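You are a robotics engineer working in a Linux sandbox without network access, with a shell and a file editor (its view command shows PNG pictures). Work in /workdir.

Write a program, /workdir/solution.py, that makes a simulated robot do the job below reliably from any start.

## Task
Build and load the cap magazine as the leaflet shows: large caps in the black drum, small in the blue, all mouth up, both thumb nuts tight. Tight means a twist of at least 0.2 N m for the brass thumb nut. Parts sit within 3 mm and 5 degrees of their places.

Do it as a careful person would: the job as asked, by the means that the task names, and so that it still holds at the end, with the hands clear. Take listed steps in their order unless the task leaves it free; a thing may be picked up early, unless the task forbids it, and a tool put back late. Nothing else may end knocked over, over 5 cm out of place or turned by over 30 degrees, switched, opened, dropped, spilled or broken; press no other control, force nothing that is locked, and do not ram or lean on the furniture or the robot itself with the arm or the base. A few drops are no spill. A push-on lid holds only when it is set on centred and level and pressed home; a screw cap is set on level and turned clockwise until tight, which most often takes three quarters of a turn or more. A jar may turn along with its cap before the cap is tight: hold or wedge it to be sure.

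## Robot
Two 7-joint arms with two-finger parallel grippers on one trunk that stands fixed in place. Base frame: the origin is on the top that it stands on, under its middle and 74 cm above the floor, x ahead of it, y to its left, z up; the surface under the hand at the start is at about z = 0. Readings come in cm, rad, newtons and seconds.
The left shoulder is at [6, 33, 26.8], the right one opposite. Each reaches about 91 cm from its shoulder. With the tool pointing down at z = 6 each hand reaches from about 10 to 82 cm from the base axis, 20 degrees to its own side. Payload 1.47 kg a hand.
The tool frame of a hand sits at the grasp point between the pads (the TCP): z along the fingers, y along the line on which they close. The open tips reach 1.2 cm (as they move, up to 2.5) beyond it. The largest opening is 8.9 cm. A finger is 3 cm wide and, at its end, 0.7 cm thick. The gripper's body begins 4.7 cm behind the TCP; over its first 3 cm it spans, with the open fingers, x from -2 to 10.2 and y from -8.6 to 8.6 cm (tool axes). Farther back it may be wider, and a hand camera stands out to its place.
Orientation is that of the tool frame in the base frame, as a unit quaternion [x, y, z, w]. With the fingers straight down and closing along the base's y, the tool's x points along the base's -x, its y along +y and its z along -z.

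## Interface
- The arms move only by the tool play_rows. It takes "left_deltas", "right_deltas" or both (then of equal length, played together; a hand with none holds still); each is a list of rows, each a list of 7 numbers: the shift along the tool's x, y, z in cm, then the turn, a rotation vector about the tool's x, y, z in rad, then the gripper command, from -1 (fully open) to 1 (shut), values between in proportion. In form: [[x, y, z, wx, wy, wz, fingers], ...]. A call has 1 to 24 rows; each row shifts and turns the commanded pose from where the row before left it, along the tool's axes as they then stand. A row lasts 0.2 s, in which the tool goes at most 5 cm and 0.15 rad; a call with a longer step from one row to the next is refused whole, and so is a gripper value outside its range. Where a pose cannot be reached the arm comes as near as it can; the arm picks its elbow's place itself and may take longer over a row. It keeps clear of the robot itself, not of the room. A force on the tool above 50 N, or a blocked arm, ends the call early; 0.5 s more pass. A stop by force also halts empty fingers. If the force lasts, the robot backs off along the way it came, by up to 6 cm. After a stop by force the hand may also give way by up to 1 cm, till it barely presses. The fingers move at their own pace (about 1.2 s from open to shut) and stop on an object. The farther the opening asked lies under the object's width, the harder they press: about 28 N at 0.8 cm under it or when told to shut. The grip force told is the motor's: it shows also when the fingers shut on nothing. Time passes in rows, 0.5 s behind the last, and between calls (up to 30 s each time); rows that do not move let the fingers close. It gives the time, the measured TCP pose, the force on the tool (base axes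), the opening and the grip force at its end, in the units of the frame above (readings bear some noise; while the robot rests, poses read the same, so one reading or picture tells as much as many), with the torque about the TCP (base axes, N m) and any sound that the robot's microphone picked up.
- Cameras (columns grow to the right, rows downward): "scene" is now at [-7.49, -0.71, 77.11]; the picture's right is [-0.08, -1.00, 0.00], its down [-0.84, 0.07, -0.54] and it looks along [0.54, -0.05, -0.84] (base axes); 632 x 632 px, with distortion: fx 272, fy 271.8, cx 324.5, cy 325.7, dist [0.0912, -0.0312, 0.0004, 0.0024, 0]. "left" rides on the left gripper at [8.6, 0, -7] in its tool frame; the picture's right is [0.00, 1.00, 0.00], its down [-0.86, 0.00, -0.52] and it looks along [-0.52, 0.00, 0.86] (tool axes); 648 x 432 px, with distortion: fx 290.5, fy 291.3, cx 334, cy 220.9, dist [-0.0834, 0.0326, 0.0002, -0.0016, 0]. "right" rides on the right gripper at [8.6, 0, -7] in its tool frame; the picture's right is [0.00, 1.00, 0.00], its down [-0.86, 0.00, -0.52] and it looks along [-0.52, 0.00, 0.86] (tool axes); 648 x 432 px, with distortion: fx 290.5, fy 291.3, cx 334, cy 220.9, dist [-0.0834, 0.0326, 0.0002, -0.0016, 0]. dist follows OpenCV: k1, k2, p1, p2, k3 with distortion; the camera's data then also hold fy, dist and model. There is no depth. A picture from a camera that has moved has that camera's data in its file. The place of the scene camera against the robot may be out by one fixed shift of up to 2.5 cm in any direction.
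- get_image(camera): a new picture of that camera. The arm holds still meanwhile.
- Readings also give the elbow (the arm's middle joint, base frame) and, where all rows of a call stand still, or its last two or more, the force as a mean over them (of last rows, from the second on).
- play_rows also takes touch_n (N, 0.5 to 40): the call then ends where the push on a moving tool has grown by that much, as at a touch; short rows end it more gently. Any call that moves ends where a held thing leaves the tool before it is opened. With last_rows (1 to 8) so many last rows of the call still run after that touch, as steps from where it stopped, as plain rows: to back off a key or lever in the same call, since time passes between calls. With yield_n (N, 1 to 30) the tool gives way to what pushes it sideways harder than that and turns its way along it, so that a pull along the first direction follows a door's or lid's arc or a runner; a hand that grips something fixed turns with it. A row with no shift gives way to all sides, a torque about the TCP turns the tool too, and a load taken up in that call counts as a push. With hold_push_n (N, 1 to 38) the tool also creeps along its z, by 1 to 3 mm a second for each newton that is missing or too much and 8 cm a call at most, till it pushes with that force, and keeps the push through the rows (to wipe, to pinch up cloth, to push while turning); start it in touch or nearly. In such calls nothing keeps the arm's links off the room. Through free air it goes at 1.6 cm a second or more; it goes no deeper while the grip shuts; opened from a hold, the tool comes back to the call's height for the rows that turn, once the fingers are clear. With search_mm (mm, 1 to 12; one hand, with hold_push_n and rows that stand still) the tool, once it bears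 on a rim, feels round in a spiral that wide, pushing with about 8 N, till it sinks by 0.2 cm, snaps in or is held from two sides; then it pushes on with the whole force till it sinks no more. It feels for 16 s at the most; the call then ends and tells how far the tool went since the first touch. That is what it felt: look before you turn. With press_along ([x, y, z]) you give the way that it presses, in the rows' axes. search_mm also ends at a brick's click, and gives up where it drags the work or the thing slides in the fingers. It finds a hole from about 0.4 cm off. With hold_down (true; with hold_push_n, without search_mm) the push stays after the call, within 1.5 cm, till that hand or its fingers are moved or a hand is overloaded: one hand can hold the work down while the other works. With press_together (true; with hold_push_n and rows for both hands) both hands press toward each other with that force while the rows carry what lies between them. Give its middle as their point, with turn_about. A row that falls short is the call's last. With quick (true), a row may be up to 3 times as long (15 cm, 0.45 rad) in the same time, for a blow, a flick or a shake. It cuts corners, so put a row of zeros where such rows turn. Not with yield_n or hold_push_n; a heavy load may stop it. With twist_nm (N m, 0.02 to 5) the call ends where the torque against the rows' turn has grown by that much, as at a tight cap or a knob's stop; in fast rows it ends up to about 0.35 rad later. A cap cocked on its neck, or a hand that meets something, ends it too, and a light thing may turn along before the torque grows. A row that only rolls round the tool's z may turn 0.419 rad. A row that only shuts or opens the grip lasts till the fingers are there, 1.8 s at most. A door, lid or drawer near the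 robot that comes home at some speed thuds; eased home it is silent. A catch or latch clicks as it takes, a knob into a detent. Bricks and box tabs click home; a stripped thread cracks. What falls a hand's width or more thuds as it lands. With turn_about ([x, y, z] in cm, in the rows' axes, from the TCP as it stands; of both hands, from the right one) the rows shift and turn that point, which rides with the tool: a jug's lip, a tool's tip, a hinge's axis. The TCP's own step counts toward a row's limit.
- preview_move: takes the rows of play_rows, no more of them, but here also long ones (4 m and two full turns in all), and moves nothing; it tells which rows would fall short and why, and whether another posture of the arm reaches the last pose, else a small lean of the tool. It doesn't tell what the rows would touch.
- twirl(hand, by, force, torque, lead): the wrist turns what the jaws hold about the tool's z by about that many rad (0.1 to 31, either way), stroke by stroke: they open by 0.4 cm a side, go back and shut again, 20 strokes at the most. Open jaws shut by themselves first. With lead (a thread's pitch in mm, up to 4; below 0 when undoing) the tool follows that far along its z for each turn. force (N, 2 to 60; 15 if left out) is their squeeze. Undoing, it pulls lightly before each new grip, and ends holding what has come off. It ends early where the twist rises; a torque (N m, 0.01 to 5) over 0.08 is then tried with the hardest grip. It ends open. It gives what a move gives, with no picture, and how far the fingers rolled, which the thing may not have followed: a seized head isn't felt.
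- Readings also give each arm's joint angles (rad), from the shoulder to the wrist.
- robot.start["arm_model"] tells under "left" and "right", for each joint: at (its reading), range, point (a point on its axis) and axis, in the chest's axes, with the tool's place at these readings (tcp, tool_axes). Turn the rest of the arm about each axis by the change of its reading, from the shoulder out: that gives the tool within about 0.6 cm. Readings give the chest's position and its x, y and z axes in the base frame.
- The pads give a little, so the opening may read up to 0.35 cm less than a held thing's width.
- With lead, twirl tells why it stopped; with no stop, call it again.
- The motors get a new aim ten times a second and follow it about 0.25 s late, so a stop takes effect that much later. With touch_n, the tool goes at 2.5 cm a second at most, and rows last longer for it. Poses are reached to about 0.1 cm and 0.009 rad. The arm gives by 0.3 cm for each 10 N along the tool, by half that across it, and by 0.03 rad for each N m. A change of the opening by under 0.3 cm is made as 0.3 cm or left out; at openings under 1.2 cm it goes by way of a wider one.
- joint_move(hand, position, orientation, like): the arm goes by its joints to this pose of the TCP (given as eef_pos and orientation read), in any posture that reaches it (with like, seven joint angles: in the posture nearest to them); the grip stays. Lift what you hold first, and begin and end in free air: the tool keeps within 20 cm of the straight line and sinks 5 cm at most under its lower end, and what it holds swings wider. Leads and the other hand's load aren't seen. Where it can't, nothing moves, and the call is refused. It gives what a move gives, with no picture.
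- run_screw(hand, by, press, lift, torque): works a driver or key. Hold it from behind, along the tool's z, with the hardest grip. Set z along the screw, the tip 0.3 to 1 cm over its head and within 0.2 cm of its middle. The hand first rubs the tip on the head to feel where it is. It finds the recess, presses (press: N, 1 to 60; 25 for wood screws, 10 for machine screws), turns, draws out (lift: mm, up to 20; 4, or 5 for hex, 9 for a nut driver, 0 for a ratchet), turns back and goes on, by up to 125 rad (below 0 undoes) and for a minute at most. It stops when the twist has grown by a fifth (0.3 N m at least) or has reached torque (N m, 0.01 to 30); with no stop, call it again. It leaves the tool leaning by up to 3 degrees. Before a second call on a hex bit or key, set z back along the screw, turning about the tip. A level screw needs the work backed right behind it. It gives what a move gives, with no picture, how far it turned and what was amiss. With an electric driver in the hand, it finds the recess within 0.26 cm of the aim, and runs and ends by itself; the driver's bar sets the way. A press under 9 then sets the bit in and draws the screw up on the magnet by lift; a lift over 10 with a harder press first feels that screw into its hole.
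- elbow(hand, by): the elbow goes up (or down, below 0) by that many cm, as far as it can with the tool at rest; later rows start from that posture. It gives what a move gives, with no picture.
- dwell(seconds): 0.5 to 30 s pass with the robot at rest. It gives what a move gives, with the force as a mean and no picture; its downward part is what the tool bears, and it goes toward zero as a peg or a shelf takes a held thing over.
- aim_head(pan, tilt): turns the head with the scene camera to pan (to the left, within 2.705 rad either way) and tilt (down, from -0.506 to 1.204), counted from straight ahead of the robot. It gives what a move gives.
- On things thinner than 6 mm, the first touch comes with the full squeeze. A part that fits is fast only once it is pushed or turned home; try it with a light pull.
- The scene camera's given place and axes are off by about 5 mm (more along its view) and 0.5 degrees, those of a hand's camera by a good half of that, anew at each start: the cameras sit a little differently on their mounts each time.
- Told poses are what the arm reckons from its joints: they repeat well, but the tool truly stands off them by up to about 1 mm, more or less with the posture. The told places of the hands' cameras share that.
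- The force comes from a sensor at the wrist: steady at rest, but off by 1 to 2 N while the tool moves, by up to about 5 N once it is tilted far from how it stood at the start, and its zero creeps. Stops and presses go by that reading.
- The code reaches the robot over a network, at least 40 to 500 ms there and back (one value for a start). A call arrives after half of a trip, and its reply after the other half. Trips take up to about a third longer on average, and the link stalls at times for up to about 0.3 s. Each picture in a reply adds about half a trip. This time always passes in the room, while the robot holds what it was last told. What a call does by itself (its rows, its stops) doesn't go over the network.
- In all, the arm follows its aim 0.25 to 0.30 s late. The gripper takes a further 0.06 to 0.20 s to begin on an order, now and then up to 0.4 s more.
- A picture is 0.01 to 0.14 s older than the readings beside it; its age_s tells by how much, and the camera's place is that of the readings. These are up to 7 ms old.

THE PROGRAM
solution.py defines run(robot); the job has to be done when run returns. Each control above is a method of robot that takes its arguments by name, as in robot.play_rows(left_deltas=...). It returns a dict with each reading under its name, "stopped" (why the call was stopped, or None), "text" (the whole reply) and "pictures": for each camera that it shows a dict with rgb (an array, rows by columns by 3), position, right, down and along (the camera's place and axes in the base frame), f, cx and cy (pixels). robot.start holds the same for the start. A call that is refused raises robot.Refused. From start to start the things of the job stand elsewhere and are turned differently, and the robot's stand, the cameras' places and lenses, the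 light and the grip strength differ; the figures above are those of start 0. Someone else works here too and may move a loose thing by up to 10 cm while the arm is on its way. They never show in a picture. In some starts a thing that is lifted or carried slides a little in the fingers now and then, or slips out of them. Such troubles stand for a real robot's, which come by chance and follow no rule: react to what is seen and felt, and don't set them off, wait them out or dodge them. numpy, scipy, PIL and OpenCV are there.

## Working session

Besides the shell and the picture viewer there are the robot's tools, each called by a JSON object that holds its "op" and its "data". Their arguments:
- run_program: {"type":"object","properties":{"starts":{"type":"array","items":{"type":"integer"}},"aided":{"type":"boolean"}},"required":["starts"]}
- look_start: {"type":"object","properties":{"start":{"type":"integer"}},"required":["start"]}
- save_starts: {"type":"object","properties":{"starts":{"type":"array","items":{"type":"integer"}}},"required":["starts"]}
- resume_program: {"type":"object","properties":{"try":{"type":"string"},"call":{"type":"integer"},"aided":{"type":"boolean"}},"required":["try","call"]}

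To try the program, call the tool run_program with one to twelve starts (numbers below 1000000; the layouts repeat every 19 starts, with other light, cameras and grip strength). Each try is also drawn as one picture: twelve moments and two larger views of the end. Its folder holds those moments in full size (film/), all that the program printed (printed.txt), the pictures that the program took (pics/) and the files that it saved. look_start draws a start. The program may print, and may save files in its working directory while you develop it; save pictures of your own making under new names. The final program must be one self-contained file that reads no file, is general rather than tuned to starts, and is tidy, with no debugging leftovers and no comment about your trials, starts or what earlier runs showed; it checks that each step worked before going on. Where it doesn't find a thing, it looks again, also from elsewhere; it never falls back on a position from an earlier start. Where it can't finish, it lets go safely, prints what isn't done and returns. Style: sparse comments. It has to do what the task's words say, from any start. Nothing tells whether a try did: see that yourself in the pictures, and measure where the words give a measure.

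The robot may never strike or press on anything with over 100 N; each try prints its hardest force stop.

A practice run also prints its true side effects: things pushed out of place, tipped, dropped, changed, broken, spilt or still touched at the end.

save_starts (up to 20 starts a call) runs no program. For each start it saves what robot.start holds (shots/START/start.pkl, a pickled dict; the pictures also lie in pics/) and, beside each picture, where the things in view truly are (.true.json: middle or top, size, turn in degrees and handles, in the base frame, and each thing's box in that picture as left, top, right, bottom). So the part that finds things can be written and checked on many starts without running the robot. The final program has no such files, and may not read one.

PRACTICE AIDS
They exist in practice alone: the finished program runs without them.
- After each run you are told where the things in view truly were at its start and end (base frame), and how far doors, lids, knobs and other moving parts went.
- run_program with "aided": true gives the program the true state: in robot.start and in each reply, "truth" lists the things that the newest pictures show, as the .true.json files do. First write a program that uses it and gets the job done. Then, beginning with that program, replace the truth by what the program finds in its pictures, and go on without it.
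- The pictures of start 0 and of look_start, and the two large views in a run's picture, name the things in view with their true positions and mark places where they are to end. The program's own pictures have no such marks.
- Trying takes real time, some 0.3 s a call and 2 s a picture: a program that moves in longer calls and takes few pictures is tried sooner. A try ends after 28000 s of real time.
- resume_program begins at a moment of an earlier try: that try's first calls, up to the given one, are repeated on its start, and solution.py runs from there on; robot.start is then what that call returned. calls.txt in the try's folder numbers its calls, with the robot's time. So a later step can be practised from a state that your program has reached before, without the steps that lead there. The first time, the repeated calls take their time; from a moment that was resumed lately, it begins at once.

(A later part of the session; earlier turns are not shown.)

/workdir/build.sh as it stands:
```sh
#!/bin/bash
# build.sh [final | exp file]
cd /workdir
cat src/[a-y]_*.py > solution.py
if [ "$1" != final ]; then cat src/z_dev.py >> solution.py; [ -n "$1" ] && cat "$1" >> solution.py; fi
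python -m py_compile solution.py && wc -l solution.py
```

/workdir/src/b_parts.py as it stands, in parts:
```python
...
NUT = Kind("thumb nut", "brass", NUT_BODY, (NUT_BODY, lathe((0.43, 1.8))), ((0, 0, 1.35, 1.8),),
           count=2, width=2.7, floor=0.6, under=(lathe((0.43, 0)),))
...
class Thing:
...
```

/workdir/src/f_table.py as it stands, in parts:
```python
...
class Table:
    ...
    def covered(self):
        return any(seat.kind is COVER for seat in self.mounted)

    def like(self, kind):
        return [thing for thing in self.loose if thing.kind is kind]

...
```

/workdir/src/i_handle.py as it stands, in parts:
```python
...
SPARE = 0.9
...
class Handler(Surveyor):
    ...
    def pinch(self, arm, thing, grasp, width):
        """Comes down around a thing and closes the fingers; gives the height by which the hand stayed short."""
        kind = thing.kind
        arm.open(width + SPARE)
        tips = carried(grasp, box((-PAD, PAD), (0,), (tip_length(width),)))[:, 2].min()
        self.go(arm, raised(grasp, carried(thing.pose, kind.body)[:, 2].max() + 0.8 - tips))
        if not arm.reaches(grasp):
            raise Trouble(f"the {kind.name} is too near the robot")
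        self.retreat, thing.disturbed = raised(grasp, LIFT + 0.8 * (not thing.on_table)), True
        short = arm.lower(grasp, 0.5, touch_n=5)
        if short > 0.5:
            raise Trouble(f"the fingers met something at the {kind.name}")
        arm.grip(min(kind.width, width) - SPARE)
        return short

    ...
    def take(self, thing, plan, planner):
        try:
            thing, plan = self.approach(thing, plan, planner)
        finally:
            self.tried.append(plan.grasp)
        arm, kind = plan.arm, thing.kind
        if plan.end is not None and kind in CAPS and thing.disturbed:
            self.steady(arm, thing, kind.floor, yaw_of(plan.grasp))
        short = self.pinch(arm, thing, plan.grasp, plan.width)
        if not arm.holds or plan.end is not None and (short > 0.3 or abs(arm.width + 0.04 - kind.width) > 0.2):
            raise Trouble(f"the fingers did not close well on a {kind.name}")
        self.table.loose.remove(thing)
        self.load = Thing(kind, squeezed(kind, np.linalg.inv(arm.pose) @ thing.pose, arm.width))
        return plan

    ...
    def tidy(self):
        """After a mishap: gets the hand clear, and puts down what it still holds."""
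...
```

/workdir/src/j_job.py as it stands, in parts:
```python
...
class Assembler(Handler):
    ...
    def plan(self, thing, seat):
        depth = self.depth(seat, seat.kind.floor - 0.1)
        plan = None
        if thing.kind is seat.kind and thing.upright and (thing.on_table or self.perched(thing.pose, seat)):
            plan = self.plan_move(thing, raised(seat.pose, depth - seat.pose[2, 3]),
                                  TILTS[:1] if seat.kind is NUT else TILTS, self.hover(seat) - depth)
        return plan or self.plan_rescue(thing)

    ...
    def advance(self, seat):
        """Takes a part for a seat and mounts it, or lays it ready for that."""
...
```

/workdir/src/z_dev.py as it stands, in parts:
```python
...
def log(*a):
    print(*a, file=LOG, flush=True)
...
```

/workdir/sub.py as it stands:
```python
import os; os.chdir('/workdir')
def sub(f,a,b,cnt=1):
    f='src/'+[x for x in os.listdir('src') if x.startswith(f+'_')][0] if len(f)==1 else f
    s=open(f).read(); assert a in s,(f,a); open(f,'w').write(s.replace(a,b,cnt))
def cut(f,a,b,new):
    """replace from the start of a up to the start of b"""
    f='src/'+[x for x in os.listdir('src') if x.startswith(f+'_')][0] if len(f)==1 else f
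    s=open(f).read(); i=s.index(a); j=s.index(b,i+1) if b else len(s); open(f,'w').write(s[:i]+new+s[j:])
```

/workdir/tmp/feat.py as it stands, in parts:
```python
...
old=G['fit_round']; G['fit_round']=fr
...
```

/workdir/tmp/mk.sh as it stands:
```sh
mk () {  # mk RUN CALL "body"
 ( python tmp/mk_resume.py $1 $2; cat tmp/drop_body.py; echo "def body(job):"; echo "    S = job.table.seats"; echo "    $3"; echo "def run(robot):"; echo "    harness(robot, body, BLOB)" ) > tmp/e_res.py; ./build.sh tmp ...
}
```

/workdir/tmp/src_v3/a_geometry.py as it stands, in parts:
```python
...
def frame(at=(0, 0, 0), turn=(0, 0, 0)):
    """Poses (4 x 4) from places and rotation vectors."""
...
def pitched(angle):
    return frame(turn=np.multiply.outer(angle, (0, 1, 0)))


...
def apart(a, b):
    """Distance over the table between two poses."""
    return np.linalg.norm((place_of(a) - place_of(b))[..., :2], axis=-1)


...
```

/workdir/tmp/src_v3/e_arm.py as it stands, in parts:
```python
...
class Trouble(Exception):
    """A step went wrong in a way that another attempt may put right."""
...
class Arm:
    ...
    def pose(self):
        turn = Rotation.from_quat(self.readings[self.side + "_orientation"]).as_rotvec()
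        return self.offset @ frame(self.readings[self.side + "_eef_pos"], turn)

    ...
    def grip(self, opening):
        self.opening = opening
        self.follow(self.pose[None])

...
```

```bash
cd /workdir && python - <<'E'
from sub import *
sub('i','''        arm.grip(min(kind.width, width) - SPARE)
''','''        arm.grip((kind.width if thing.upright else min(kind.width, kind.height)) - SPARE)
''')
sub('i','''            raise Trouble(f"the fingers did not close well on a {kind.name}")
''','''            arm.grip(plan.width + SPARE)
            raise Trouble(f"the fingers did not close well on a {kind.name}")
''')
E
cat tmp/mk_resume.py; grep -n "" runs/018_start7/log.txt | sed -n 55,125p | cut -c1-190; sed -n 55,85p runs/018_start7/calls.txt | cut -c1-140
```

```text
# mk_resume.py run look_call > blob line ; state as logged at that look
import sys; sys.path.insert(0,'/workdir')
from off import *
import base64, zlib
d=glob.glob(f'/workdir/runs/{sys.argv[1]}*')[0]; S=pickle.load(open(d+'/states.pkl','rb'))
n=max(k for k in S if k<=int(sys.argv[2])); s=dict(S[n]); s.pop('truth')
s['fix']={x['side']:(x.get('offset',np.eye(4)),x['mount']) for x in S.values()}
if 'seats' not in s: s['seats']=[(t.kind.name,t.pose,t.mouth,t.filled) for t in table_of(s).seats]
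s['arm_model']=pickle.load(open('/workdir/shots/0/start.pkl','rb'))['arm_model']
print('BLOB =',repr(base64.b64encode(zlib.compress(pickle.dumps(s))).decode())); print(n,s['side'],file=sys.stderr)
55:[39] picture left
56:  absorb: [1, 1, 0, 2, 2, 6, 6] odd [] unseen 51
57:[40] t=95.3 joint_move l n=0  [20.18 60.67 39.01] yaw -116.7 tilt 0.1 w=8.88 gf=0.0 F=[0.0, 0.2, -0.1] q=[-1.1, -0.5, 0.0, 2.1, 0.0, 1.6, 0.0]  
58:[41] t=97.2 joint_move r n=0  [ 12.45 -50.66  19.54] yaw 135.1 tilt 17.2 w=8.88 gf=0.1 F=[0.3, -0.3, 0.5] q=[-1.1, -0.8, -0.0, 2.7, -0.1, 1.4, -0.3]  
59:[42] picture right
60:  absorb: [1, 1, 0, 2, 2, 6, 6] odd [] unseen 33
61:  TROUBLE in lookout: there is no place to look from
62:[43] t=99.8 joint_move r n=0  [ 20.02 -60.66  39.05] yaw 116.8 tilt 0.2 w=8.88 gf=0.0 F=[0.0, -0.1, 0.2] q=[-1.1, -0.5, -0.0, 2.1, 0.0, 1.6, 0.0]  
63:[44] t=103.7 joint_move l n=0  [73.52 40.06 19.57] yaw -59.7 tilt 17.0 w=8.88 gf=0.0 F=[0.0, 0.1, -0.2] q=[-0.2, 0.7, 0.0, 1.2, 0.3, 1.2, 1.8]  
64:[45] picture left
65:  absorb: [1, 1, 0, 2, 2, 6, 6] odd [] unseen 25
66:[46] t=108.2 joint_move l n=0  [20.16 60.6  39.02] yaw -116.8 tilt 0.0 w=8.88 gf=0.0 F=[-0.1, 0.2, -0.1] q=[-1.1, -0.5, 0.0, 2.1, 0.0, 1.6, 0.0]  
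67:[47] t=110.3 joint_move r n=0  [ 46.86 -50.55  23.17] yaw 150.1 tilt 20.1 w=8.88 gf=0.1 F=[0.0, 0.4, -0.1] q=[-0.4, -0.3, 0.0, 2.5, -0.1, 0.6, 0.2]  
68:[48] picture right
69:  absorb: [1, 1, 0, 2, 2, 6, 6] odd [] unseen 9
70:[49] t=113.9 joint_move r n=0  [ 70.84 -50.96  23.2 ] yaw 150.0 tilt 20.0 w=8.88 gf=0.0 F=[0.1, 0.1, -0.1] q=[-0.2, 0.5, -0.0, 1.5, -0.1, 0.8, 0.3]  
71:[50] picture right
72:  absorb: [1, 1, 0, 2, 2, 6, 6] odd [] unseen 1
73:  leaflet [23.89  3.5   0.  ] yaw 4.7 tilt 0.0
74:    thumb nut [23.2  13.95 -0.  ] yaw -0.0 tilt 0.0 0.73
75:    large cap [15.98 10.63  0.  ] yaw -0.0 tilt 0.0 0.72
76:    small cap [33.93 20.85  0.  ] yaw -0.0 tilt 0.0 0.59
77:    large cap [37.73 29.18  0.  ] yaw -0.0 tilt 0.0 0.6
78:    black drum [48.71 27.32  0.  ] yaw -0.0 tilt 0.0 0.56
79:    cap holder [28.66 29.43 -0.  ] yaw 179.9 tilt 0.0 0.55
80:    thumb nut [26.78  1.78 -0.  ] yaw -0.0 tilt 0.0 0.47
81:    large cap [21.5   8.32  0.  ] yaw -0.0 tilt 0.0 0.55
82:    large cap [19.99 -6.79  0.  ] yaw -0.0 tilt 0.0 0.58
83:    small cap [15.81 -3.35  0.  ] yaw -0.0 tilt 0.0 0.59
84:    cap holder [ 28.44 -15.54  -0.  ] yaw 0.1 tilt 0.0 0.52
85:    small cap [ 9.51 -6.49  0.  ] yaw -0.0 tilt 0.0 0.52
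86:    small cap [ 43.77 -25.85   0.  ] yaw -0.0 tilt 0.0 0.57
87:    large cap [19.87 32.56  0.  ] yaw -0.0 tilt 0.0 0.73
88:    blue drum [ 48.48 -11.29   0.  ] yaw -0.0 tilt 0.0 0.6
89:    large cap [36.87 38.94  0.  ] yaw -0.0 tilt 0.0 0.53
90:    small cap [ 24.8  -25.82   0.  ] yaw -0.0 tilt 0.0 0.58
91:    small cap [ 15.9  -22.21   0.  ] yaw -0.0 tilt 0.0 0.49
92:=== fill black drum [35.01 12.57  1.4 ] yaw 0.0 tilt 0.0
93:  plan black drum [48.71 27.32  1.3 ] ('left', np.float64(1.52), '[48.71 27.32  3.99] yaw 165.0 tilt 0.0', '')
94:[51] t=117.6 joint_move r n=0  [ 20.09 -60.66  39.02] yaw 116.8 tilt 0.2 w=8.88 gf=0.1 F=[0.2, -0.1, 0.0] q=[-1.1, -0.5, 0.0, 2.1, -0.0, 1.6, 0.0]  
95:[52] t=119.5 play_rows l n=1  [20.15 60.6  39.01] yaw -116.8 tilt 0.1 w=3.55 gf=0.1 F=[-0.2, 0.0, -0.2] q=[-1.1, -0.5, 0.0, 2.1, 0.0, 1.6, 0.0]  
96:[53] t=122.7 joint_move l n=0  [48.76 27.39  8.21] yaw 165.1 tilt 0.2 w=3.55 gf=0.0 F=[-0.1, -0.1, 0.0] q=[0.1, 0.1, 0.0, 2.4, -0.0, 0.7, -0.1]  
97:[54] picture left
98:  absorb: [1, 1, 0, 2, 2, 6, 6] odd [] unseen 1
99:  examine black drum [48.59 27.27  0.  ] yaw -8.4 tilt 0.0 0.77 moved 0.13 TRUE black drum d=[0.01 0.03 0.  ] dyaw 0.4 tilt 0
100:  plan black drum [48.59 27.27  1.3 ] ('left', np.float64(0.26), '[48.59 27.27  3.99] yaw 171.6 tilt 0.0', '')
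101:[55] t=126.0 play_rows l n=2  [48.74 27.2   4.68] yaw 171.4 tilt 0.1 w=3.55 gf=0.1 F=[-0.1, 0.1, 0.0] q=[0.1, 0.2, 0.0, 2.4, -0.0, 0.6, -0.0]  
102:[56] preview every row is in reach
103:[57] t=127.6 play_rows l n=2 {'touch_n': 5} [48.65 27.3   4.02] yaw 171.9 tilt 0.5 w=3.55 gf=0.1 F=[-0.1, -0.1, 0.5] q=[0.1, 0.2, 0.0, 2.4, 0.0, 0.5, -0.0]  
104:[58] t=129.7 play_rows l n=1  [48.68 27.31  4.07] yaw 171.9 tilt 0.4 w=2.59 gf=27.6 F=[-0.7, 0.4, 2.8] q=[0.1, 0.2, 0.0, 2.4, 0.0, 0.5, -0.0]  
105:[59] t=131.2 play_rows l n=3  [48.61 27.34  8.06] yaw 171.9 tilt 0.4 w=2.59 gf=27.7 F=[0.0, 0.1, -1.6] q=[0.1, 0.1, 0.0, 2.4, 0.0, 0.6, -0.0]  
106:[60] t=133.9 play_rows l n=9  [35.05 12.5  10.47] yaw 120.3 tilt 0.1 w=2.59 gf=28.1 F=[0.2, 0.0, -1.6] q=[0.4, -0.2, 0.2, 2.6, 0.1, 0.7, -0.5]  
107:[61] picture left
108:  held black drum fit shift [ 0.   0.  -0.3] -3.3 TRUE black drum d=[ 0.13  0.09 -0.4 ] dyaw -4.0 tilt 0
109:[62] t=135.5 play_rows l n=1 {'touch_n': 5} [35.1  12.63 10.33] yaw 123.5 tilt 0.1 w=2.59 gf=27.1 F=[-0.1, 0.2, -1.5] q=[0.4, -0.2, 0.2, 2.6, 0.1, 0.7, -0.4]  
110:[63] t=140.2 play_rows l n=19 {'touch_n': 5} [35.08 12.59  5.97] yaw 123.4 tilt 0.5 w=2.59 gf=27.2 F=[-1.0, 0.4, -1.3] q=[0.4, -0.0, 0.2, 2.7, 0.0, 0.5, -0.4] STOP stopped in row 19 (lef
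111:[64] t=141.5 play_rows l n=1  [35.12 12.53  5.89] yaw 123.4 tilt 0.5 w=3.52 gf=0.1 F=[-0.2, 0.0, -0.2] q=[0.4, -0.0, 0.2, 2.7, 0.0, 0.5, -0.4]  
112:[65] t=143.2 play_rows l n=4  [35.08 12.55 10.6 ] yaw 123.5 tilt 0.5 w=3.52 gf=0.0 F=[-0.2, 0.1, -0.3] q=[0.4, -0.2, 0.2, 2.6, 0.1, 0.7, -0.4]  
113:[66] picture left
114:  confirm True ['TRUE black drum d=[-0.01  0.03  0.  ] dyaw -1.0 tilt 0'] []
115:=== fill blue drum [35.02  1.37  1.4 ] yaw 0.0 tilt 0.0
116:  plan blue drum [ 48.48 -11.29   1.3 ] ('left', np.float64(0.26), '[ 48.48 -11.29   3.99] yaw 105.0 tilt 0.0', '')
117:[67] t=146.1 joint_move l n=0  [ 48.56 -11.3    8.17] yaw 105.0 tilt 0.1 w=3.52 gf=0.1 F=[0.2, -0.2, -0.1] q=[0.8, 0.6, 0.0, 1.6, -0.0, 0.9, -0.5]  
118:[68] picture left
119:  absorb: [0, 1, 0, 2, 2, 6, 6] odd [] unseen 1
120:  examine blue drum [ 48.46 -11.29   0.  ] yaw -21.1 tilt 0.0 0.75 moved 0.02 TRUE blue drum d=[ 0.04 -0.01  0.  ] dyaw 0.1 tilt 0
121:  plan blue drum [ 48.46 -11.29   1.3 ] ('left', np.float64(0.17), '[ 48.46 -11.29   3.99] yaw 98.9 tilt 0.0', '')
122:[69] t=148.3 play_rows l n=2  [ 48.54 -11.19   4.65] yaw 98.8 tilt 0.2 w=3.52 gf=0.1 F=[-0.1, 0.0, 0.1] q=[0.8, 0.7, 0.0, 1.6, -0.0, 0.9, -0.6]  
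123:[70] preview every row is in reach
124:[71] t=149.8 play_rows l n=2 {'touch_n': 5} [ 48.55 -11.37   4.05] yaw 98.8 tilt 0.3 w=3.52 gf=0.1 F=[-0.1, 0.2, -0.1] q=[0.8, 0.7, 0.0, 1.6, -0.0, 0.8, -0.6]  
125:[72] t=151.3 play_rows l n=1  [ 48.54 -11.37   4.08] yaw 99.2 tilt 0.2 w=2.59 gf=22.7 F=[0.2, -0.1, 1.2] q=[0.8, 0.7, 0.0, 1.6, -0.0, 0.8, -0.6]  
55 126.0 s play_rows
56 126.3 s preview_move
57 127.6 s play_rows
58 129.7 s play_rows
59 131.2 s play_rows
60 133.9 s play_rows
61 134.2 s get_image
62 135.5 s play_rows
63 140.2 s play_rows
64 141.5 s play_rows
65 143.2 s play_rows
66 143.5 s get_image
67 146.1 s joint_move
68 146.4 s get_image
69 148.3 s play_rows
70 148.6 s preview_move
71 149.8 s play_rows
72 151.3 s play_rows
73 152.9 s play_rows
74 155.4 s play_rows
75 155.7 s get_image
76 157.0 s play_rows
77 161.6 s play_rows
78 163.1 s play_rows
79 164.7 s play_rows
80 165.0 s get_image
81 167.2 s play_rows
82 169.5 s joint_move
83 169.8 s get_image
84 171.8 s play_rows
85 172.1 s get_image
```

```bash
cd /workdir && cat >> tmp/drop_body.py <<'E'
def invert(job, seat):
    """has the program turn a nut over, by telling it the wrong way up"""
    G = globals(); old = G['refine']; FLIP = frame((0, 0, NUT.height)) @ pitched(np.pi)
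    G['refine'] = lambda v, t: (lambda p, s: (p @ FLIP, s))(*old(v, t))
    choose = job.choose
    def pick(seat):
        t = min(job.table.like(NUT), key=lambda t: (t.upright, apart(t.pose, job.active.pose)))
        if t.upright: t.pose = t.pose @ FLIP
        return t, job.plan(t, seat)
    job.choose = pick
    for i in range(2):
        try: job.advance(seat)
        except Trouble as e: log('  invert trouble', e); job.tidy()
    G['refine'] = old; job.choose = choose
    log('  INVERTED', [(t.middle, t.pose[2, 2]) for t in job.table.like(NUT)])
    t = min(job.table.like(NUT), key=lambda t: apart(t.pose, job.active.pose))
    job.table.loose = [x for x in job.table.loose if x.kind is not NUT] + [Thing(NUT, frame(t.middle * (1, 1, 0)))]
E
source tmp/mk.sh; mk 018 54 "with_drops(job,{BLACK_DRUM:[(0,2.0,0),(5.5,0,0),(0,0,0)],BLUE_DRUM:[(0,4,0),(0.3,0.2,0)],COVER:[(2,1,0),(0,0,0)]}); [job.fill(S[i]) for i in (0,1,14)]; invert(job,S[15]); job.fill(S[15])"
```

```text
1960 solution.py
54 left
```

{"op": "resume_program", "data": {"try": "018_start7", "call": 54, "aided": true}}

```text
start 7: the program ran to its end; ended at 824 s after 278 calls; force stops 0; side effects: none; picture: runs/022_start7/film.png
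truly, at the start (base frame, cm): black drum middle [48.6, 27.3, 1.3], turned -38.0 degrees; large weld cap middle [37.7, 29.2, 1.0], turned -156.0 degrees; large weld cap middle [36.9, 38.9, 1.0], turned -158.0 degrees; large weld cap middle [20.0, -6.7, 1.0], turned 152.0 degrees; large weld cap middle [21.5, 8.5, 1.0], turned 68.0 degrees; large weld cap middle [16.0, 10.7, 1.0], turned 86.0 degrees; blue drum middle [48.5, -11.3, 1.3], turned -171.0 degrees; small weld cap middle [15.9, -22.4, 0.8], turned 166.0 degrees; small weld cap middle [9.4, -6.3, 0.8], turned 23.0 degrees; small weld cap middle [15.8, -3.3, 0.8], turned 13.0 degrees; small weld cap middle [24.7, -25.9, 0.8], turned -11.0 degrees; small weld cap middle [33.9, 20.8, 0.8], turned 151.0 degrees; small weld cap middle [43.8, -25.8, 0.8], turned -123.0 degrees; clear cover middle [49.2, 7.5, 1.6], turned -90.0 degrees; brass thumb nut middle [23.2, 14.0, 0.9], turned 124.0 degrees; brass thumb nut middle [26.8, 1.9, 0.9], turned -123.0 degrees
truly, at the end (base frame, cm): black drum middle [35.0, 12.6, 2.7], turned -90.0 degrees; large weld cap middle [37.7, 29.2, 1.0], turned -156.0 degrees; large weld cap middle [36.9, 38.9, 1.0], turned -158.0 degrees; large weld cap middle [20.0, -6.7, 1.0], turned 152.0 degrees; large weld cap middle [21.5, 8.5, 1.0], turned 68.0 degrees; large weld cap middle [16.0, 10.7, 1.0], turned 86.0 degrees; large weld cap middle [19.9, 32.5, 1.0], turned 97.0 degrees; blue drum middle [35.0, 1.4, 2.7], turned -151.0 degrees; small weld cap middle [15.9, -22.4, 0.8], turned 166.0 degrees; small weld cap middle [9.4, -6.3, 0.8], turned 23.0 degrees; small weld cap middle [15.8, -3.3, 0.8], turned 13.0 degrees; small weld cap middle [24.7, -25.9, 0.8], turned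 -11.0 degrees; small weld cap middle [33.7, 26.5, 0.6], turned -169.0 degrees; small weld cap middle [43.8, -25.8, 0.8], turned -123.0 degrees; clear cover middle [35.0, 7.0, 5.6], turned -90.0 degrees; brass thumb nut middle [35.0, 12.6, 5.5], turned 115.0 degrees
Not mounted: large cap, large cap, large cap, large cap, large cap, large cap, small cap, small cap, small cap, small cap, small cap, small cap, thumb nut. Last trouble: scripted drop.
t 823.6 troubles ['scripted drop', 'scripted drop', 'scripted drop', 'scripted drop', 'stopped in row 6 (left hand): the held thing left the tool; ', 'stopped in row 3 (left hand): the held thing left the tool; ', 'scripted drop', 'scripted drop', 'scripted drop']
```

```bash
cd /workdir; grep -v "^\[" runs/022_start7/log.txt | cut -c1-190
```

```text
=== fill black drum [35.01 12.57  1.4 ] yaw 0.0 tilt 0.0
  plan black drum [48.71 27.32  1.3 ] ('left', np.float64(0.26), '[48.71 27.32  3.99] yaw 165.0 tilt 0.0', '')
  absorb: [1, 1, 0, 2, 2, 6, 6] odd [] unseen 0
  examine black drum [48.59 27.3   0.  ] yaw -8.4 tilt 0.0 0.78 moved 0.13 TRUE black drum d=[0.01 0.   0.  ] dyaw 0.4 tilt 0
  plan black drum [48.59 27.3   1.3 ] ('left', np.float64(0.26), '[48.59 27.3   3.99] yaw 171.6 tilt 0.0', '')
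  DROPPING black drum [-0.  2.  0.]
  TROUBLE in advance: scripted drop
  absorb: [1, 1, 1, 2, 2, 6, 7] odd [('small cap', [33.7, 26.4, 0.6], 0.0, np.float64(0.55)), ('black drum', [34.0, 19.4, 2.7], 1.0, np.float64(0.56))] unseen 35
  absorb: [1, 1, 1, 2, 2, 6, 7] odd [('black drum', [34.0, 19.4, 2.7], 1.0, np.float64(0.56)), ('small cap', [33.7, 26.3, 0.6], 0.0, np.float64(0.5))] unseen 34
  absorb: [1, 1, 1, 2, 2, 6, 7] odd [('black drum', [34.0, 19.4, 2.7], 1.0, np.float64(0.56)), ('small cap', [33.8, 26.4, 0.6], 0.0, np.float64(0.66))] unseen 34
  leaning black drum [34.   19.18  1.28] yaw 13.4 tilt 2.5 0.79 TRUE black drum d=[-0.02  0.07  0.12] dyaw -0.4 tilt 0
  plan black drum [34.02 19.13  2.58] ('left', np.float64(5.12), '[34.05 19.02  5.27] yaw -106.6 tilt 2.5', 'RESCUE w 2.60')
  examine black drum [34.   19.09  1.28] yaw 13.0 tilt 2.5 0.72 moved 0.0 TRUE black drum d=[-0.02  0.16  0.12] dyaw 0.0 tilt 0
  plan black drum [34.02 19.04  2.58] ('left', np.float64(5.04), '[34.05 18.93  5.27] yaw -107.0 tilt 2.5', 'RESCUE w 2.60')
  free place 0.0013403931020488902 [46.01 31.97  0.  ] yaw 44.8 tilt 0.0
  absorb: [1, 1, 1, 2, 2, 6, 6] odd [('small cap', [33.8, 26.4, 0.7], 0.0, 0.58)] unseen 0
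  plan black drum [46.14 32.01  1.3 ] ('left', np.float64(0.3), '[46.14 32.01  3.99] yaw -75.0 tilt 0.0', '')
  absorb: [1, 1, 1, 2, 2, 6, 6] odd [('small cap', [33.8, 26.4, 0.7], 0.0, 0.58)] unseen 0
  examine black drum [46.07 31.93  0.  ] yaw -15.9 tilt 0.0 0.78 moved 0.11 TRUE black drum d=[0.03 0.07 0.  ] dyaw -0.1 tilt 0
  plan black drum [46.07 31.93  1.3 ] ('left', np.float64(0.2), '[46.07 31.93  3.99] yaw -75.9 tilt 0.0', '')
  DROPPING black drum [5.5 0.  0. ]
  TROUBLE in advance: scripted drop
  absorb: [1, 1, 1, 2, 2, 6, 6] odd [('small cap', [33.8, 26.4, 0.7], 0.0, 0.58)] unseen 33
  absorb: [1, 1, 1, 2, 2, 6, 6] odd [('small cap', [33.7, 26.4, 0.6], 0.0, np.float64(0.61))] unseen 32
  absorb: [1, 1, 1, 2, 2, 6, 6] odd [('small cap', [33.7, 26.4, 0.6], 0.0, np.float64(0.62))] unseen 32
  leaning black drum [42.37 12.58  1.47] yaw 0.4 tilt 16.9 0.69 TRUE black drum d=[-0.04  0.01 -0.21] dyaw -0.4 tilt 9
  plan black drum [42.74 12.59  2.71] ('left', np.float64(5.26), '[43.53 12.62  5.29] yaw -150.7 tilt 16.9', 'RESCUE w 2.60')
  examine black drum [42.37 12.59  1.47] yaw 0.3 tilt 16.9 0.57 moved 0.0 TRUE black drum d=[-0.04 -0.01 -0.21] dyaw -0.3 tilt 9
  plan black drum [42.74 12.61  2.71] ('left', np.float64(5.0), '[43.53 12.63  5.29] yaw -150.8 tilt 16.9', 'RESCUE w 2.60')
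  free place 0.0013937340231588678 [46.01 34.97  0.  ] yaw 14.5 tilt 0.0
  absorb: [1, 1, 1, 2, 2, 6, 6] odd [('small cap', [33.7, 26.4, 0.6], 0.0, np.float64(0.62))] unseen 0
  plan black drum [45.97 34.9   1.3 ] ('left', np.float64(0.27), '[45.97 34.9   3.99] yaw -135.0 tilt 0.0', '')
  absorb: [1, 1, 1, 2, 2, 6, 6] odd [('small cap', [33.7, 26.4, 0.6], 0.0, np.float64(0.62))] unseen 0
  examine black drum [45.97 34.83  0.  ] yaw 16.0 tilt 0.0 0.78 moved 0.08 TRUE black drum d=[ 0.03  0.07 -0.  ] dyaw 0.0 tilt 0
  plan black drum [45.97 34.83  1.3 ] ('left', np.float64(0.27), '[45.97 34.83  3.99] yaw -134.0 tilt 0.0', '')
  DROPPING black drum [0. 0. 0.]
  TROUBLE in advance: scripted drop
  absorb: [1, 1, 1, 2, 2, 6, 6] odd [('small cap', [33.8, 26.4, 0.6], 0.0, np.float64(0.57)), ('black drum', [34.9, 12.5, 2.7], 1.0, np.float64(0.36))] unseen 37
  absorb: [1, 1, 1, 2, 2, 6, 6] odd [('small cap', [33.8, 26.4, 0.6], 0.0, np.float64(0.57)), ('black drum', [34.9, 12.5, 2.7], 1.0, np.float64(0.36))] unseen 37
  absorb: [1, 1, 1, 2, 2, 6, 6] odd [('black drum', [34.9, 12.5, 2.7], 1.0, np.float64(0.36)), ('small cap', [33.8, 26.4, 0.6], 0.0, np.float64(0.67))] unseen 37
  leaning black drum [34.99 12.46  1.37] yaw 61.0 tilt 5.1 0.78 TRUE black drum d=[-0.01  0.02  0.03] dyaw -1.0 tilt 0
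=== fill blue drum [35.02  1.37  1.4 ] yaw 0.0 tilt 0.0
  plan blue drum [ 48.52 -11.38   1.3 ] ('left', np.float64(0.27), '[ 48.52 -11.38   3.99] yaw -135.0 tilt 0.0', '')
  absorb: [0, 1, 1, 2, 2, 6, 6] odd [('small cap', [33.8, 26.4, 0.6], 0.0, np.float64(0.67))] unseen 0
  examine blue drum [ 48.45 -11.39   0.  ] yaw -21.3 tilt 0.0 0.76 moved 0.06 TRUE blue drum d=[0.05 0.09 0.  ] dyaw 0.3 tilt 0
  plan blue drum [ 48.45 -11.39   1.3 ] ('left', np.float64(0.17), '[ 48.45 -11.39   3.99] yaw -141.3 tilt 0.0', '')
  DROPPING blue drum [-0.  4.  0.]
  TROUBLE in advance: scripted drop
  absorb: [0, 1, 1, 2, 2, 6, 6] odd [('small cap', [33.8, 26.4, 0.6], 0.0, np.float64(0.67)), ('blue drum', [34.8, 6.4, 2.7], 1.0, np.float64(0.3))] unseen 49
  absorb: [0, 1, 1, 2, 2, 6, 6] odd [('small cap', [33.8, 26.4, 0.6], 0.0, np.float64(0.67)), ('blue drum', [35.4, 6.0, 4.1], 1.0, 0.44)] unseen 44
  absorb: [0, 1, 1, 2, 2, 6, 6] odd [('small cap', [33.7, 26.4, 0.6], 0.0, np.float64(0.8)), ('blue drum', [35.1, 5.8, 5.5], 1.0, 0.52)] unseen 44
  leaning blue drum [35.22  5.62  4.26] yaw 2.1 tilt 16.4 0.79 TRUE blue drum d=[0.04 0.02 0.09] dyaw -1.1 tilt 17
  plan blue drum [35.26  5.98  5.51] ('left', np.float64(5.17), '[35.33  6.74  8.09] yaw -88.5 tilt 16.4', 'RESCUE w 2.60')
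  examine blue drum [35.27  5.44  4.26] yaw 2.1 tilt 16.4 0.77 moved 0.0 TRUE blue drum d=[-0.01  0.19  0.09] dyaw -1.1 tilt 17
  plan blue drum [35.31  5.81  5.51] ('left', np.float64(5.12), '[35.38  6.57  8.09] yaw -88.5 tilt 16.4', 'RESCUE w 2.60')
  free place 0.0018186988777164118 [ 49.02 -16.03   0.  ] yaw -29.7 tilt 0.0
  absorb: [0, 1, 1, 2, 2, 6, 6] odd [('small cap', [33.7, 26.4, 0.6], 0.0, np.float64(0.8))] unseen 0
  plan blue drum [ 49.19 -16.01   1.3 ] ('left', np.float64(0.02), '[ 49.19 -16.01   3.99] yaw -120.0 tilt 0.0', '')
  absorb: [0, 1, 1, 2, 2, 6, 6] odd [('small cap', [33.7, 26.4, 0.6], 0.0, np.float64(0.8))] unseen 0
  examine blue drum [ 49.2  -16.02   0.  ] yaw -29.6 tilt 0.0 0.76 moved 0.02 TRUE blue drum d=[-0.    0.12  0.  ] dyaw -0.4 tilt 0
  plan blue drum [ 49.2  -16.02   1.3 ] ('left', np.float64(0.18), '[ 49.2  -16.02   3.99] yaw -119.6 tilt 0.0', '')
  TROUBLE in go: stopped in row 6 (left hand): the held thing left the tool; the commanded pose is now the measured one
  absorb: [0, 1, 1, 2, 2, 6, 6] odd [('small cap', [33.7, 26.4, 0.6], 0.0, np.float64(0.8))] unseen 21
  absorb: [0, 1, 1, 2, 2, 6, 6] odd [('small cap', [33.7, 26.4, 0.6], 0.0, np.float64(0.8))] unseen 21
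  absorb: [0, 1, 1, 2, 2, 6, 6] odd [('small cap', [33.7, 26.4, 0.6], 0.0, np.float64(0.8))] unseen 21
  leaning blue drum [44.2  -9.87 -0.03] yaw 41.2 tilt 0.8 0.77 TRUE blue drum d=[0.   0.05 0.03] dyaw -0.2 tilt 0
  plan blue drum [44.2  -9.85  1.27] ('left', np.float64(0.2), '[44.18 -9.82  3.96] yaw -123.8 tilt 0.8', '')
  absorb: [0, 1, 1, 2, 2, 6, 6] odd [('small cap', [33.7, 26.4, 0.6], 0.0, np.float64(0.8))] unseen 0
  examine blue drum [44.17 -9.91 -0.  ] yaw -19.0 tilt 0.0 0.76 moved 0.05 TRUE blue drum d=[0.03 0.11 0.  ] dyaw 0.0 tilt 0
  plan blue drum [44.17 -9.91  1.3 ] ('left', np.float64(0.12), '[44.17 -9.91  3.99] yaw -124.0 tilt 0.0', '')
  TROUBLE in advance: stopped in row 3 (left hand): the held thing left the tool; the commanded pose is now the measured one
  absorb: [0, 1, 1, 2, 2, 6, 6] odd [('small cap', [33.7, 26.4, 0.6], 0.0, np.float64(0.8))] unseen 9
  absorb: [0, 1, 1, 2, 2, 6, 6] odd [('small cap', [33.7, 26.4, 0.6], 0.0, np.float64(0.8))] unseen 8
  absorb: [0, 1, 1, 2, 2, 6, 6] odd [('small cap', [33.7, 26.4, 0.6], 0.0, np.float64(0.8))] unseen 8
  leaning blue drum [44.28 -9.74  0.04] yaw 46.1 tilt 0.4 0.76 TRUE blue drum d=[-0.08  0.03 -0.04] dyaw -0.1 tilt 0
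  plan blue drum [44.28 -9.73  1.34] ('left', np.float64(0.28), '[44.27 -9.71  4.03] yaw -163.9 tilt 0.4', '')
  absorb: [0, 1, 1, 2, 2, 6, 6] odd [('small cap', [33.7, 26.4, 0.6], 0.0, np.float64(0.8))] unseen 0
  examine blue drum [44.21 -9.79  0.04] yaw 46.6 tilt 0.4 0.75 moved 0.09 TRUE blue drum d=[-0.    0.08 -0.04] dyaw -0.6 tilt 0
  plan blue drum [44.2  -9.78  1.34] ('left', np.float64(0.09), '[44.2  -9.76  4.03] yaw -163.4 tilt 0.4', '')
  DROPPING blue drum [0.3 0.2 0. ]
  TROUBLE in advance: scripted drop
  absorb: [0, 1, 1, 2, 2, 6, 6] odd [('small cap', [33.7, 26.4, 0.6], 0.0, np.float64(0.8)), ('blue drum', [35.1, 1.3, 2.7], 1.0, np.float64(0.39))] unseen 41
  absorb: [0, 1, 1, 2, 2, 6, 6] odd [('small cap', [33.7, 26.4, 0.6], 0.0, np.float64(0.8)), ('blue drum', [35.1, 1.3, 2.7], 1.0, np.float64(0.39))] unseen 38
  absorb: [0, 1, 1, 2, 2, 6, 6] odd [('blue drum', [35.1, 1.3, 2.7], 1.0, np.float64(0.39))] unseen 38
  leaning blue drum [35.04  1.36  1.39] yaw 59.3 tilt 1.0 0.8 TRUE blue drum d=[-0.05  0.06  0.01] dyaw -0.3 tilt 0
=== fill cover [35.02  6.97  4.1 ] yaw 0.0 tilt 0.0
  plan cover [49.18  7.46  1.55] ('left', np.float64(0.49), '[49.18  7.46  3.7 ] yaw 179.3 tilt 0.0', '')
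  absorb: [0, 0, 1, 2, 2, 6, 6] odd [] unseen 0
  examine cover [49.16  7.44  0.  ] yaw -0.1 tilt 0.0 0.59 moved 0.03 TRUE clear cover d=[0.04 0.06 0.05] dyaw 0.1 tilt 0
  plan cover [49.16  7.44  1.55] ('left', np.float64(0.07), '[49.16  7.44  3.7 ] yaw 179.9 tilt 0.0', '')
  DROPPING cover [2. 1. 0.]
  TROUBLE in advance: scripted drop
  absorb: [0, 0, 0, 2, 2, 6, 6] odd [] unseen 45
  absorb: [0, 0, 0, 2, 2, 6, 6] odd [] unseen 43
  absorb: [0, 0, 0, 2, 2, 6, 6] odd [('small cap', [33.7, 26.4, 0.6], 0.0, np.float64(0.76))] unseen 43
  leaning cover [43.75  8.02  1.71] yaw -0.0 tilt 17.7 0.62 TRUE clear cover d=[-0.02 -0.03 -0.09] dyaw 0.0 tilt 18
  plan cover [44.22  8.03  3.19] ('left', np.float64(5.26), '[44.87  8.05  5.24] yaw -151.3 tilt 17.7', 'RESCUE w 2.40')
  examine cover [43.75  8.02  1.71] yaw 0.6 tilt 17.7 0.61 moved 0.0 TRUE clear cover d=[-0.02 -0.04 -0.09] dyaw -0.6 tilt 18
  plan cover [44.22  8.04  3.19] ('left', np.float64(5.0), '[44.87  8.07  5.24] yaw -150.7 tilt 17.7', 'RESCUE w 2.40')
  free place 0.005714675063934849 [49.02 -7.03  0.  ] yaw -15.0 tilt 0.0
  absorb: [0, 0, 1, 2, 2, 6, 6] odd [('small cap', [33.7, 26.4, 0.6], 0.0, np.float64(0.76))] unseen 0
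  plan cover [49.14 -7.1   1.55] ('left', np.float64(0.2), '[49.14 -7.1   3.7 ] yaw 164.6 tilt 0.0', '')
  absorb: [0, 0, 1, 2, 2, 6, 6] odd [('small cap', [33.7, 26.4, 0.6], 0.0, np.float64(0.76))] unseen 0
  examine cover [49.1  -7.11  0.  ] yaw 164.4 tilt 0.0 0.58 moved 0.05 TRUE clear cover d=[0.   0.01 0.05] dyaw -0.4 tilt 0
  plan cover [49.1  -7.11  1.55] ('left', np.float64(0.09), '[49.1  -7.11  3.7 ] yaw 164.4 tilt 0.0', '')
  DROPPING cover [0. 0. 0.]
  TROUBLE in advance: scripted drop
  absorb: [0, 0, 1, 2, 2, 6, 6] odd [('small cap', [33.7, 26.4, 0.6], 0.0, np.float64(0.76)), ('cover', [35.8, 7.3, 2.9], 1.0, np.float64(0.32))] unseen 49
  absorb: [0, 0, 1, 2, 2, 6, 6] odd [('small cap', [33.7, 26.4, 0.6], 0.0, np.float64(0.76)), ('cover', [34.1, 7.4, 3.4], 1.0, np.float64(0.44))] unseen 44
  absorb: [0, 0, 1, 2, 2, 6, 6] odd [('small cap', [33.8, 26.4, 0.6], 0.0, np.float64(0.81)), ('cover', [35.2, 6.3, 3.9], 1.0, np.float64(0.52))] unseen 44
  leaning cover [35.04  6.93  4.13] yaw -0.2 tilt 0.9 0.68 TRUE clear cover d=[-0.05  0.08 -0.08] dyaw 0.2 tilt 0
  plan thumb nut [26.87  1.86  0.9 ] ('left', np.float64(12.99), '[26.5   1.86  3.05] yaw -0.0 tilt 31.5', 'RESCUE w 2.70')
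  absorb: [0, 0, 0, 2, 2, 6, 6] odd [('thumb nut', [26.9, 1.9, 0.9], -1.0, 0.0), ('small cap', [33.8, 26.4, 0.6], 0.0, np.float64(0.81))] unseen 0
  examine thumb nut [27.   1.8  1.8] yaw -0.0 tilt 0.0 0.81 moved 0.0 TRUE brass thumb nut d=[-0.2  0.1  0. ] dyaw 0.0 tilt 0
  plan thumb nut [27.   1.8  0.9] ('left', np.float64(13.07), '[26.31  1.8   3.02] yaw -0.0 tilt 40.1', 'RESCUE w 2.70')
  absorb: [0, 0, 0, 2, 2, 6, 6] odd [('thumb nut', [27.0, 1.8, 0.9], -1.0, 0.0), ('small cap', [33.8, 26.4, 0.6], 0.0, np.float64(0.81))] unseen 0
  examine thumb nut [27.    1.87  1.8 ] yaw -0.0 tilt 0.0 0.79 moved 0.0 TRUE brass thumb nut d=[-0.2   0.03  0.  ] dyaw 0.0 tilt 0
  plan thumb nut [27.    1.87  0.9 ] ('left', np.float64(13.01), '[26.32  1.87  3.02] yaw -0.0 tilt 40.1', 'RESCUE w 2.70')
  free place -0.866592801858105 [49.25  2.84  1.35] yaw 75.0 tilt 90.0
  absorb: [0, 0, 0, 2, 2, 6, 6] odd [('small cap', [33.8, 26.4, 0.6], 0.0, np.float64(0.81)), ('thumb nut', [49.2, 1.9, 1.4], 0.0, 0.66)] unseen 0
  plan thumb nut [49.16  1.88  1.35] ('left', np.float64(1.06), '[49.62  3.88  2.61] yaw 77.2 tilt 61.9', 'RESCUE w 2.70')
  absorb: [0, 0, 0, 2, 2, 6, 6] odd [('small cap', [33.8, 26.4, 0.6], 0.0, np.float64(0.81)), ('thumb nut', [49.1, 1.9, 1.4], 0.0, 0.53)] unseen 0
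  examine thumb nut [49.27  2.83  1.35] yaw 82.9 tilt 90.0 0.68 moved 1.85 TRUE brass thumb nut d=[ 0.04 -0.03  0.05] dyaw 0.0 tilt 90
  plan thumb nut [49.16  1.93  1.35] ('left', np.float64(2.63), '[48.9  -0.11  2.61] yaw -97.1 tilt 61.9', 'RESCUE w 2.70')
  absorb: [0, 0, 0, 2, 2, 6, 6] odd [('small cap', [33.8, 26.4, 0.6], 0.0, np.float64(0.81)), ('thumb nut', [49.2, 1.9, 1.4], 0.0, 0.63)] unseen 0
  examine thumb nut [49.35  2.81  1.35] yaw 78.0 tilt 90.0 0.69 moved 0.08 TRUE brass thumb nut d=[-25.97  12.07  -0.45] dyaw 0.0 tilt 0
  plan thumb nut [49.17  1.93  1.35] ('left', np.float64(1.14), '[48.74 -0.08  2.61] yaw -102.0 tilt 61.9', 'RESCUE w 2.70')
  free place 0.4910571012732189 [49.01 10.97  0.  ] yaw 90.2 tilt 0.0
  absorb: [0, 0, 0, 2, 2, 6, 6] odd [('small cap', [33.8, 26.4, 0.6], 0.0, np.float64(0.81)), ('thumb nut', [49.1, 10.8, 0.9], -1.0, 0.74)] unseen 0
  INVERTED [(array([23.22, 13.95,  0.9 ]), np.float64(1.0)), (array([49.11, 10.83,  0.9 ]), np.float64(-1.0))]
=== fill thumb nut [35.01 12.57  4.6 ] yaw 0.0 tilt 0.0
  absorb: [0, 0, 0, 2, 1, 6, 6] odd [('small cap', [33.8, 26.4, 0.6], 0.0, np.float64(0.81))] unseen 0
  absorb: [0, 0, 0, 2, 2, 6, 6] odd [('small cap', [33.8, 26.4, 0.6], 0.0, np.float64(0.81))] unseen 0
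  plan thumb nut [23.23 13.92  0.9 ] ('left', np.float64(0.65), '[23.23 13.92  3.09] yaw 30.0 tilt 0.0', '')
  absorb: [0, 0, 0, 2, 2, 6, 6] odd [('small cap', [33.8, 26.4, 0.6], 0.0, np.float64(0.81))] unseen 0
  examine thumb nut [23.15 13.94 -0.  ] yaw -0.0 tilt 0.0 0.78 moved 0.09 TRUE brass thumb nut d=[0.05 0.06 0.  ] dyaw 0.0 tilt 0
  plan thumb nut [23.15 13.94  0.9 ] ('left', np.float64(0.52), '[23.15 13.94  3.09] yaw 30.0 tilt 0.0', '')
  held thumb nut fit shift [0. 0. 0.] 0.0 TRUE brass thumb nut d=[-0.04  0.04  0.  ] dyaw 0.0 tilt 0
  confirm True ['TRUE brass thumb nut d=[-0.01  0.03  0.  ] dyaw 0.0 tilt 0'] []
```

View /workdir/runs/022_start7/film.png

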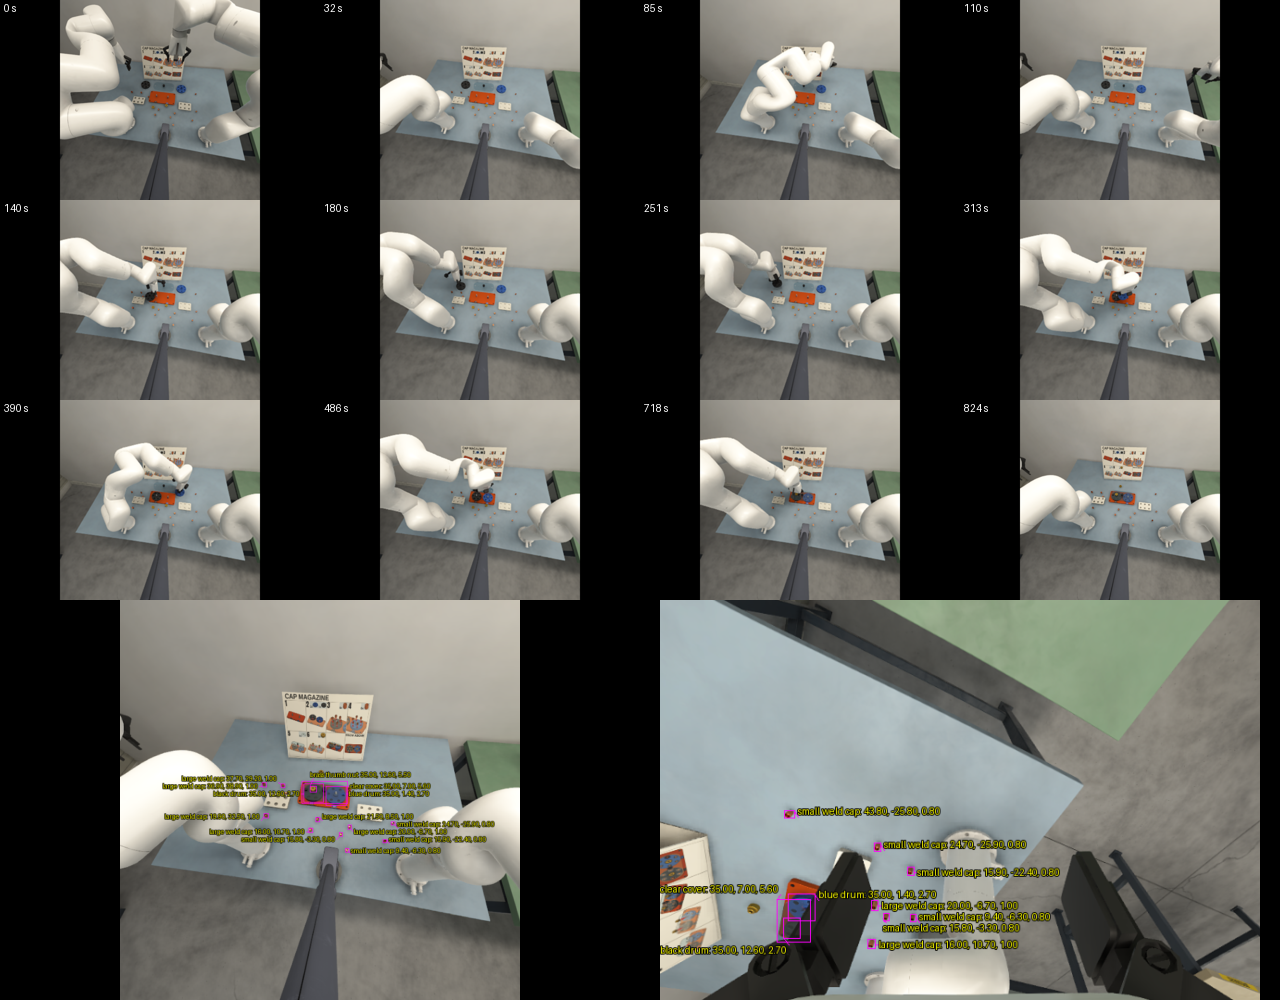

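```bash
cd /workdir
(python tmp/mock.py 0,1,2,3,4,5,6,7,8,9 0 0 > tmp/o1 2>&1 &  python tmp/mock.py 10,11,12,13,14,15,16,17,18 0 0 > tmp/o2 2>&1; wait); cut -c1-220 tmp/o1 tmp/o2
```

```text
0 OK   t=649 think=23 calls=266 takes=17 rescues=0 maxcost=4.5 {} [] drops 0
1 OK   t=675 think=33 calls=278 takes=18 rescues=1 maxcost=10.2 {} [] drops 0
2 OK   t=666 think=20 calls=272 takes=18 rescues=1 maxcost=10.1 {} [] drops 0
3 OK   t=650 think=18 calls=262 takes=17 rescues=0 maxcost=3.9 {} [] drops 0
4 OK   t=629 think=20 calls=256 takes=17 rescues=0 maxcost=5.0 {} [] drops 0
5 OK   t=648 think=16 calls=261 takes=17 rescues=0 maxcost=2.5 {} [] drops 0
6 OK   t=629 think=16 calls=254 takes=17 rescues=0 maxcost=2.9 {} [] drops 0
7 OK   t=650 think=21 calls=265 takes=17 rescues=0 maxcost=4.8 {} [] drops 0
8 OK   t=656 think=25 calls=270 takes=17 rescues=0 maxcost=5.1 {'there is no place to look from': 1} [] drops 0
9 OK   t=663 think=20 calls=266 takes=17 rescues=0 maxcost=3.4 {} [] drops 0
10 OK   t=628 think=23 calls=254 takes=17 rescues=0 maxcost=5.1 {} [] drops 0
11 OK   t=667 think=21 calls=275 takes=18 rescues=1 maxcost=9.7 {} [] drops 0
12 OK   t=682 think=32 calls=278 takes=18 rescues=1 maxcost=23.2 {} [] drops 0
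13 OK   t=645 think=20 calls=262 takes=17 rescues=0 maxcost=7.3 {} [] drops 0
14 OK   t=633 think=15 calls=256 takes=17 rescues=0 maxcost=2.5 {} [] drops 0
15 OK   t=674 think=35 calls=276 takes=18 rescues=1 maxcost=11.5 {} [] drops 0
16 OK   t=679 think=29 calls=272 takes=17 rescues=0 maxcost=4.5 {} [] drops 0
17 OK   t=628 think=28 calls=254 takes=17 rescues=0 maxcost=5.3 {} [] drops 0
18 OK   t=639 think=19 calls=259 takes=17 rescues=0 maxcost=5.1 {} [] drops 0
```

```bash
cd /workdir && (python tmp/reg.py 012 010 009 > tmp/o1 2>&1 & python tmp/reg2.py 018 009 012 > tmp/o2 2>&1; wait); tail -n 12 tmp/o1 tmp/o2 | cut -c1-330
```

```text
==> tmp/o1 <==
('far', 'up', 'raised', 'pose') 6
('ghost', np.False_) 2
('near', 'lying', '', 'missed') 1
('near', 'lying', '', 'ok') 8
('near', 'lying', 'raised', 'ok') 1
('near', 'up', '', 'missed') 5
('near', 'up', '', 'off') 1
('near', 'up', '', 'ok') 80
('near', 'up', '', 'pose') 1
('near', 'up', 'raised', 'off') 5
('near', 'up', 'raised', 'pose') 1
s per view 0.8226328073454298 21

==> tmp/o2 <==
018 [(('black drum', True), 2), (('blue drum', True), 4), (('cap holder', True), 2), (('cover', True), 16)]
009 [(('black drum', True), 1), (('blue drum', True), 2), (('cover', True), 7)]
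012 [(('black drum', True), 2), (('blue drum', True), 2), (('cap holder', True), 1), (('cover', True), 10)]
```

```bash
cd /workdir && cp -r src tmp/src_v4 && ./build.sh && df -h /workdir | tail -1
```

```text
1911 solution.py
/dev/vda        252G  2.0G   80G   3% /
```

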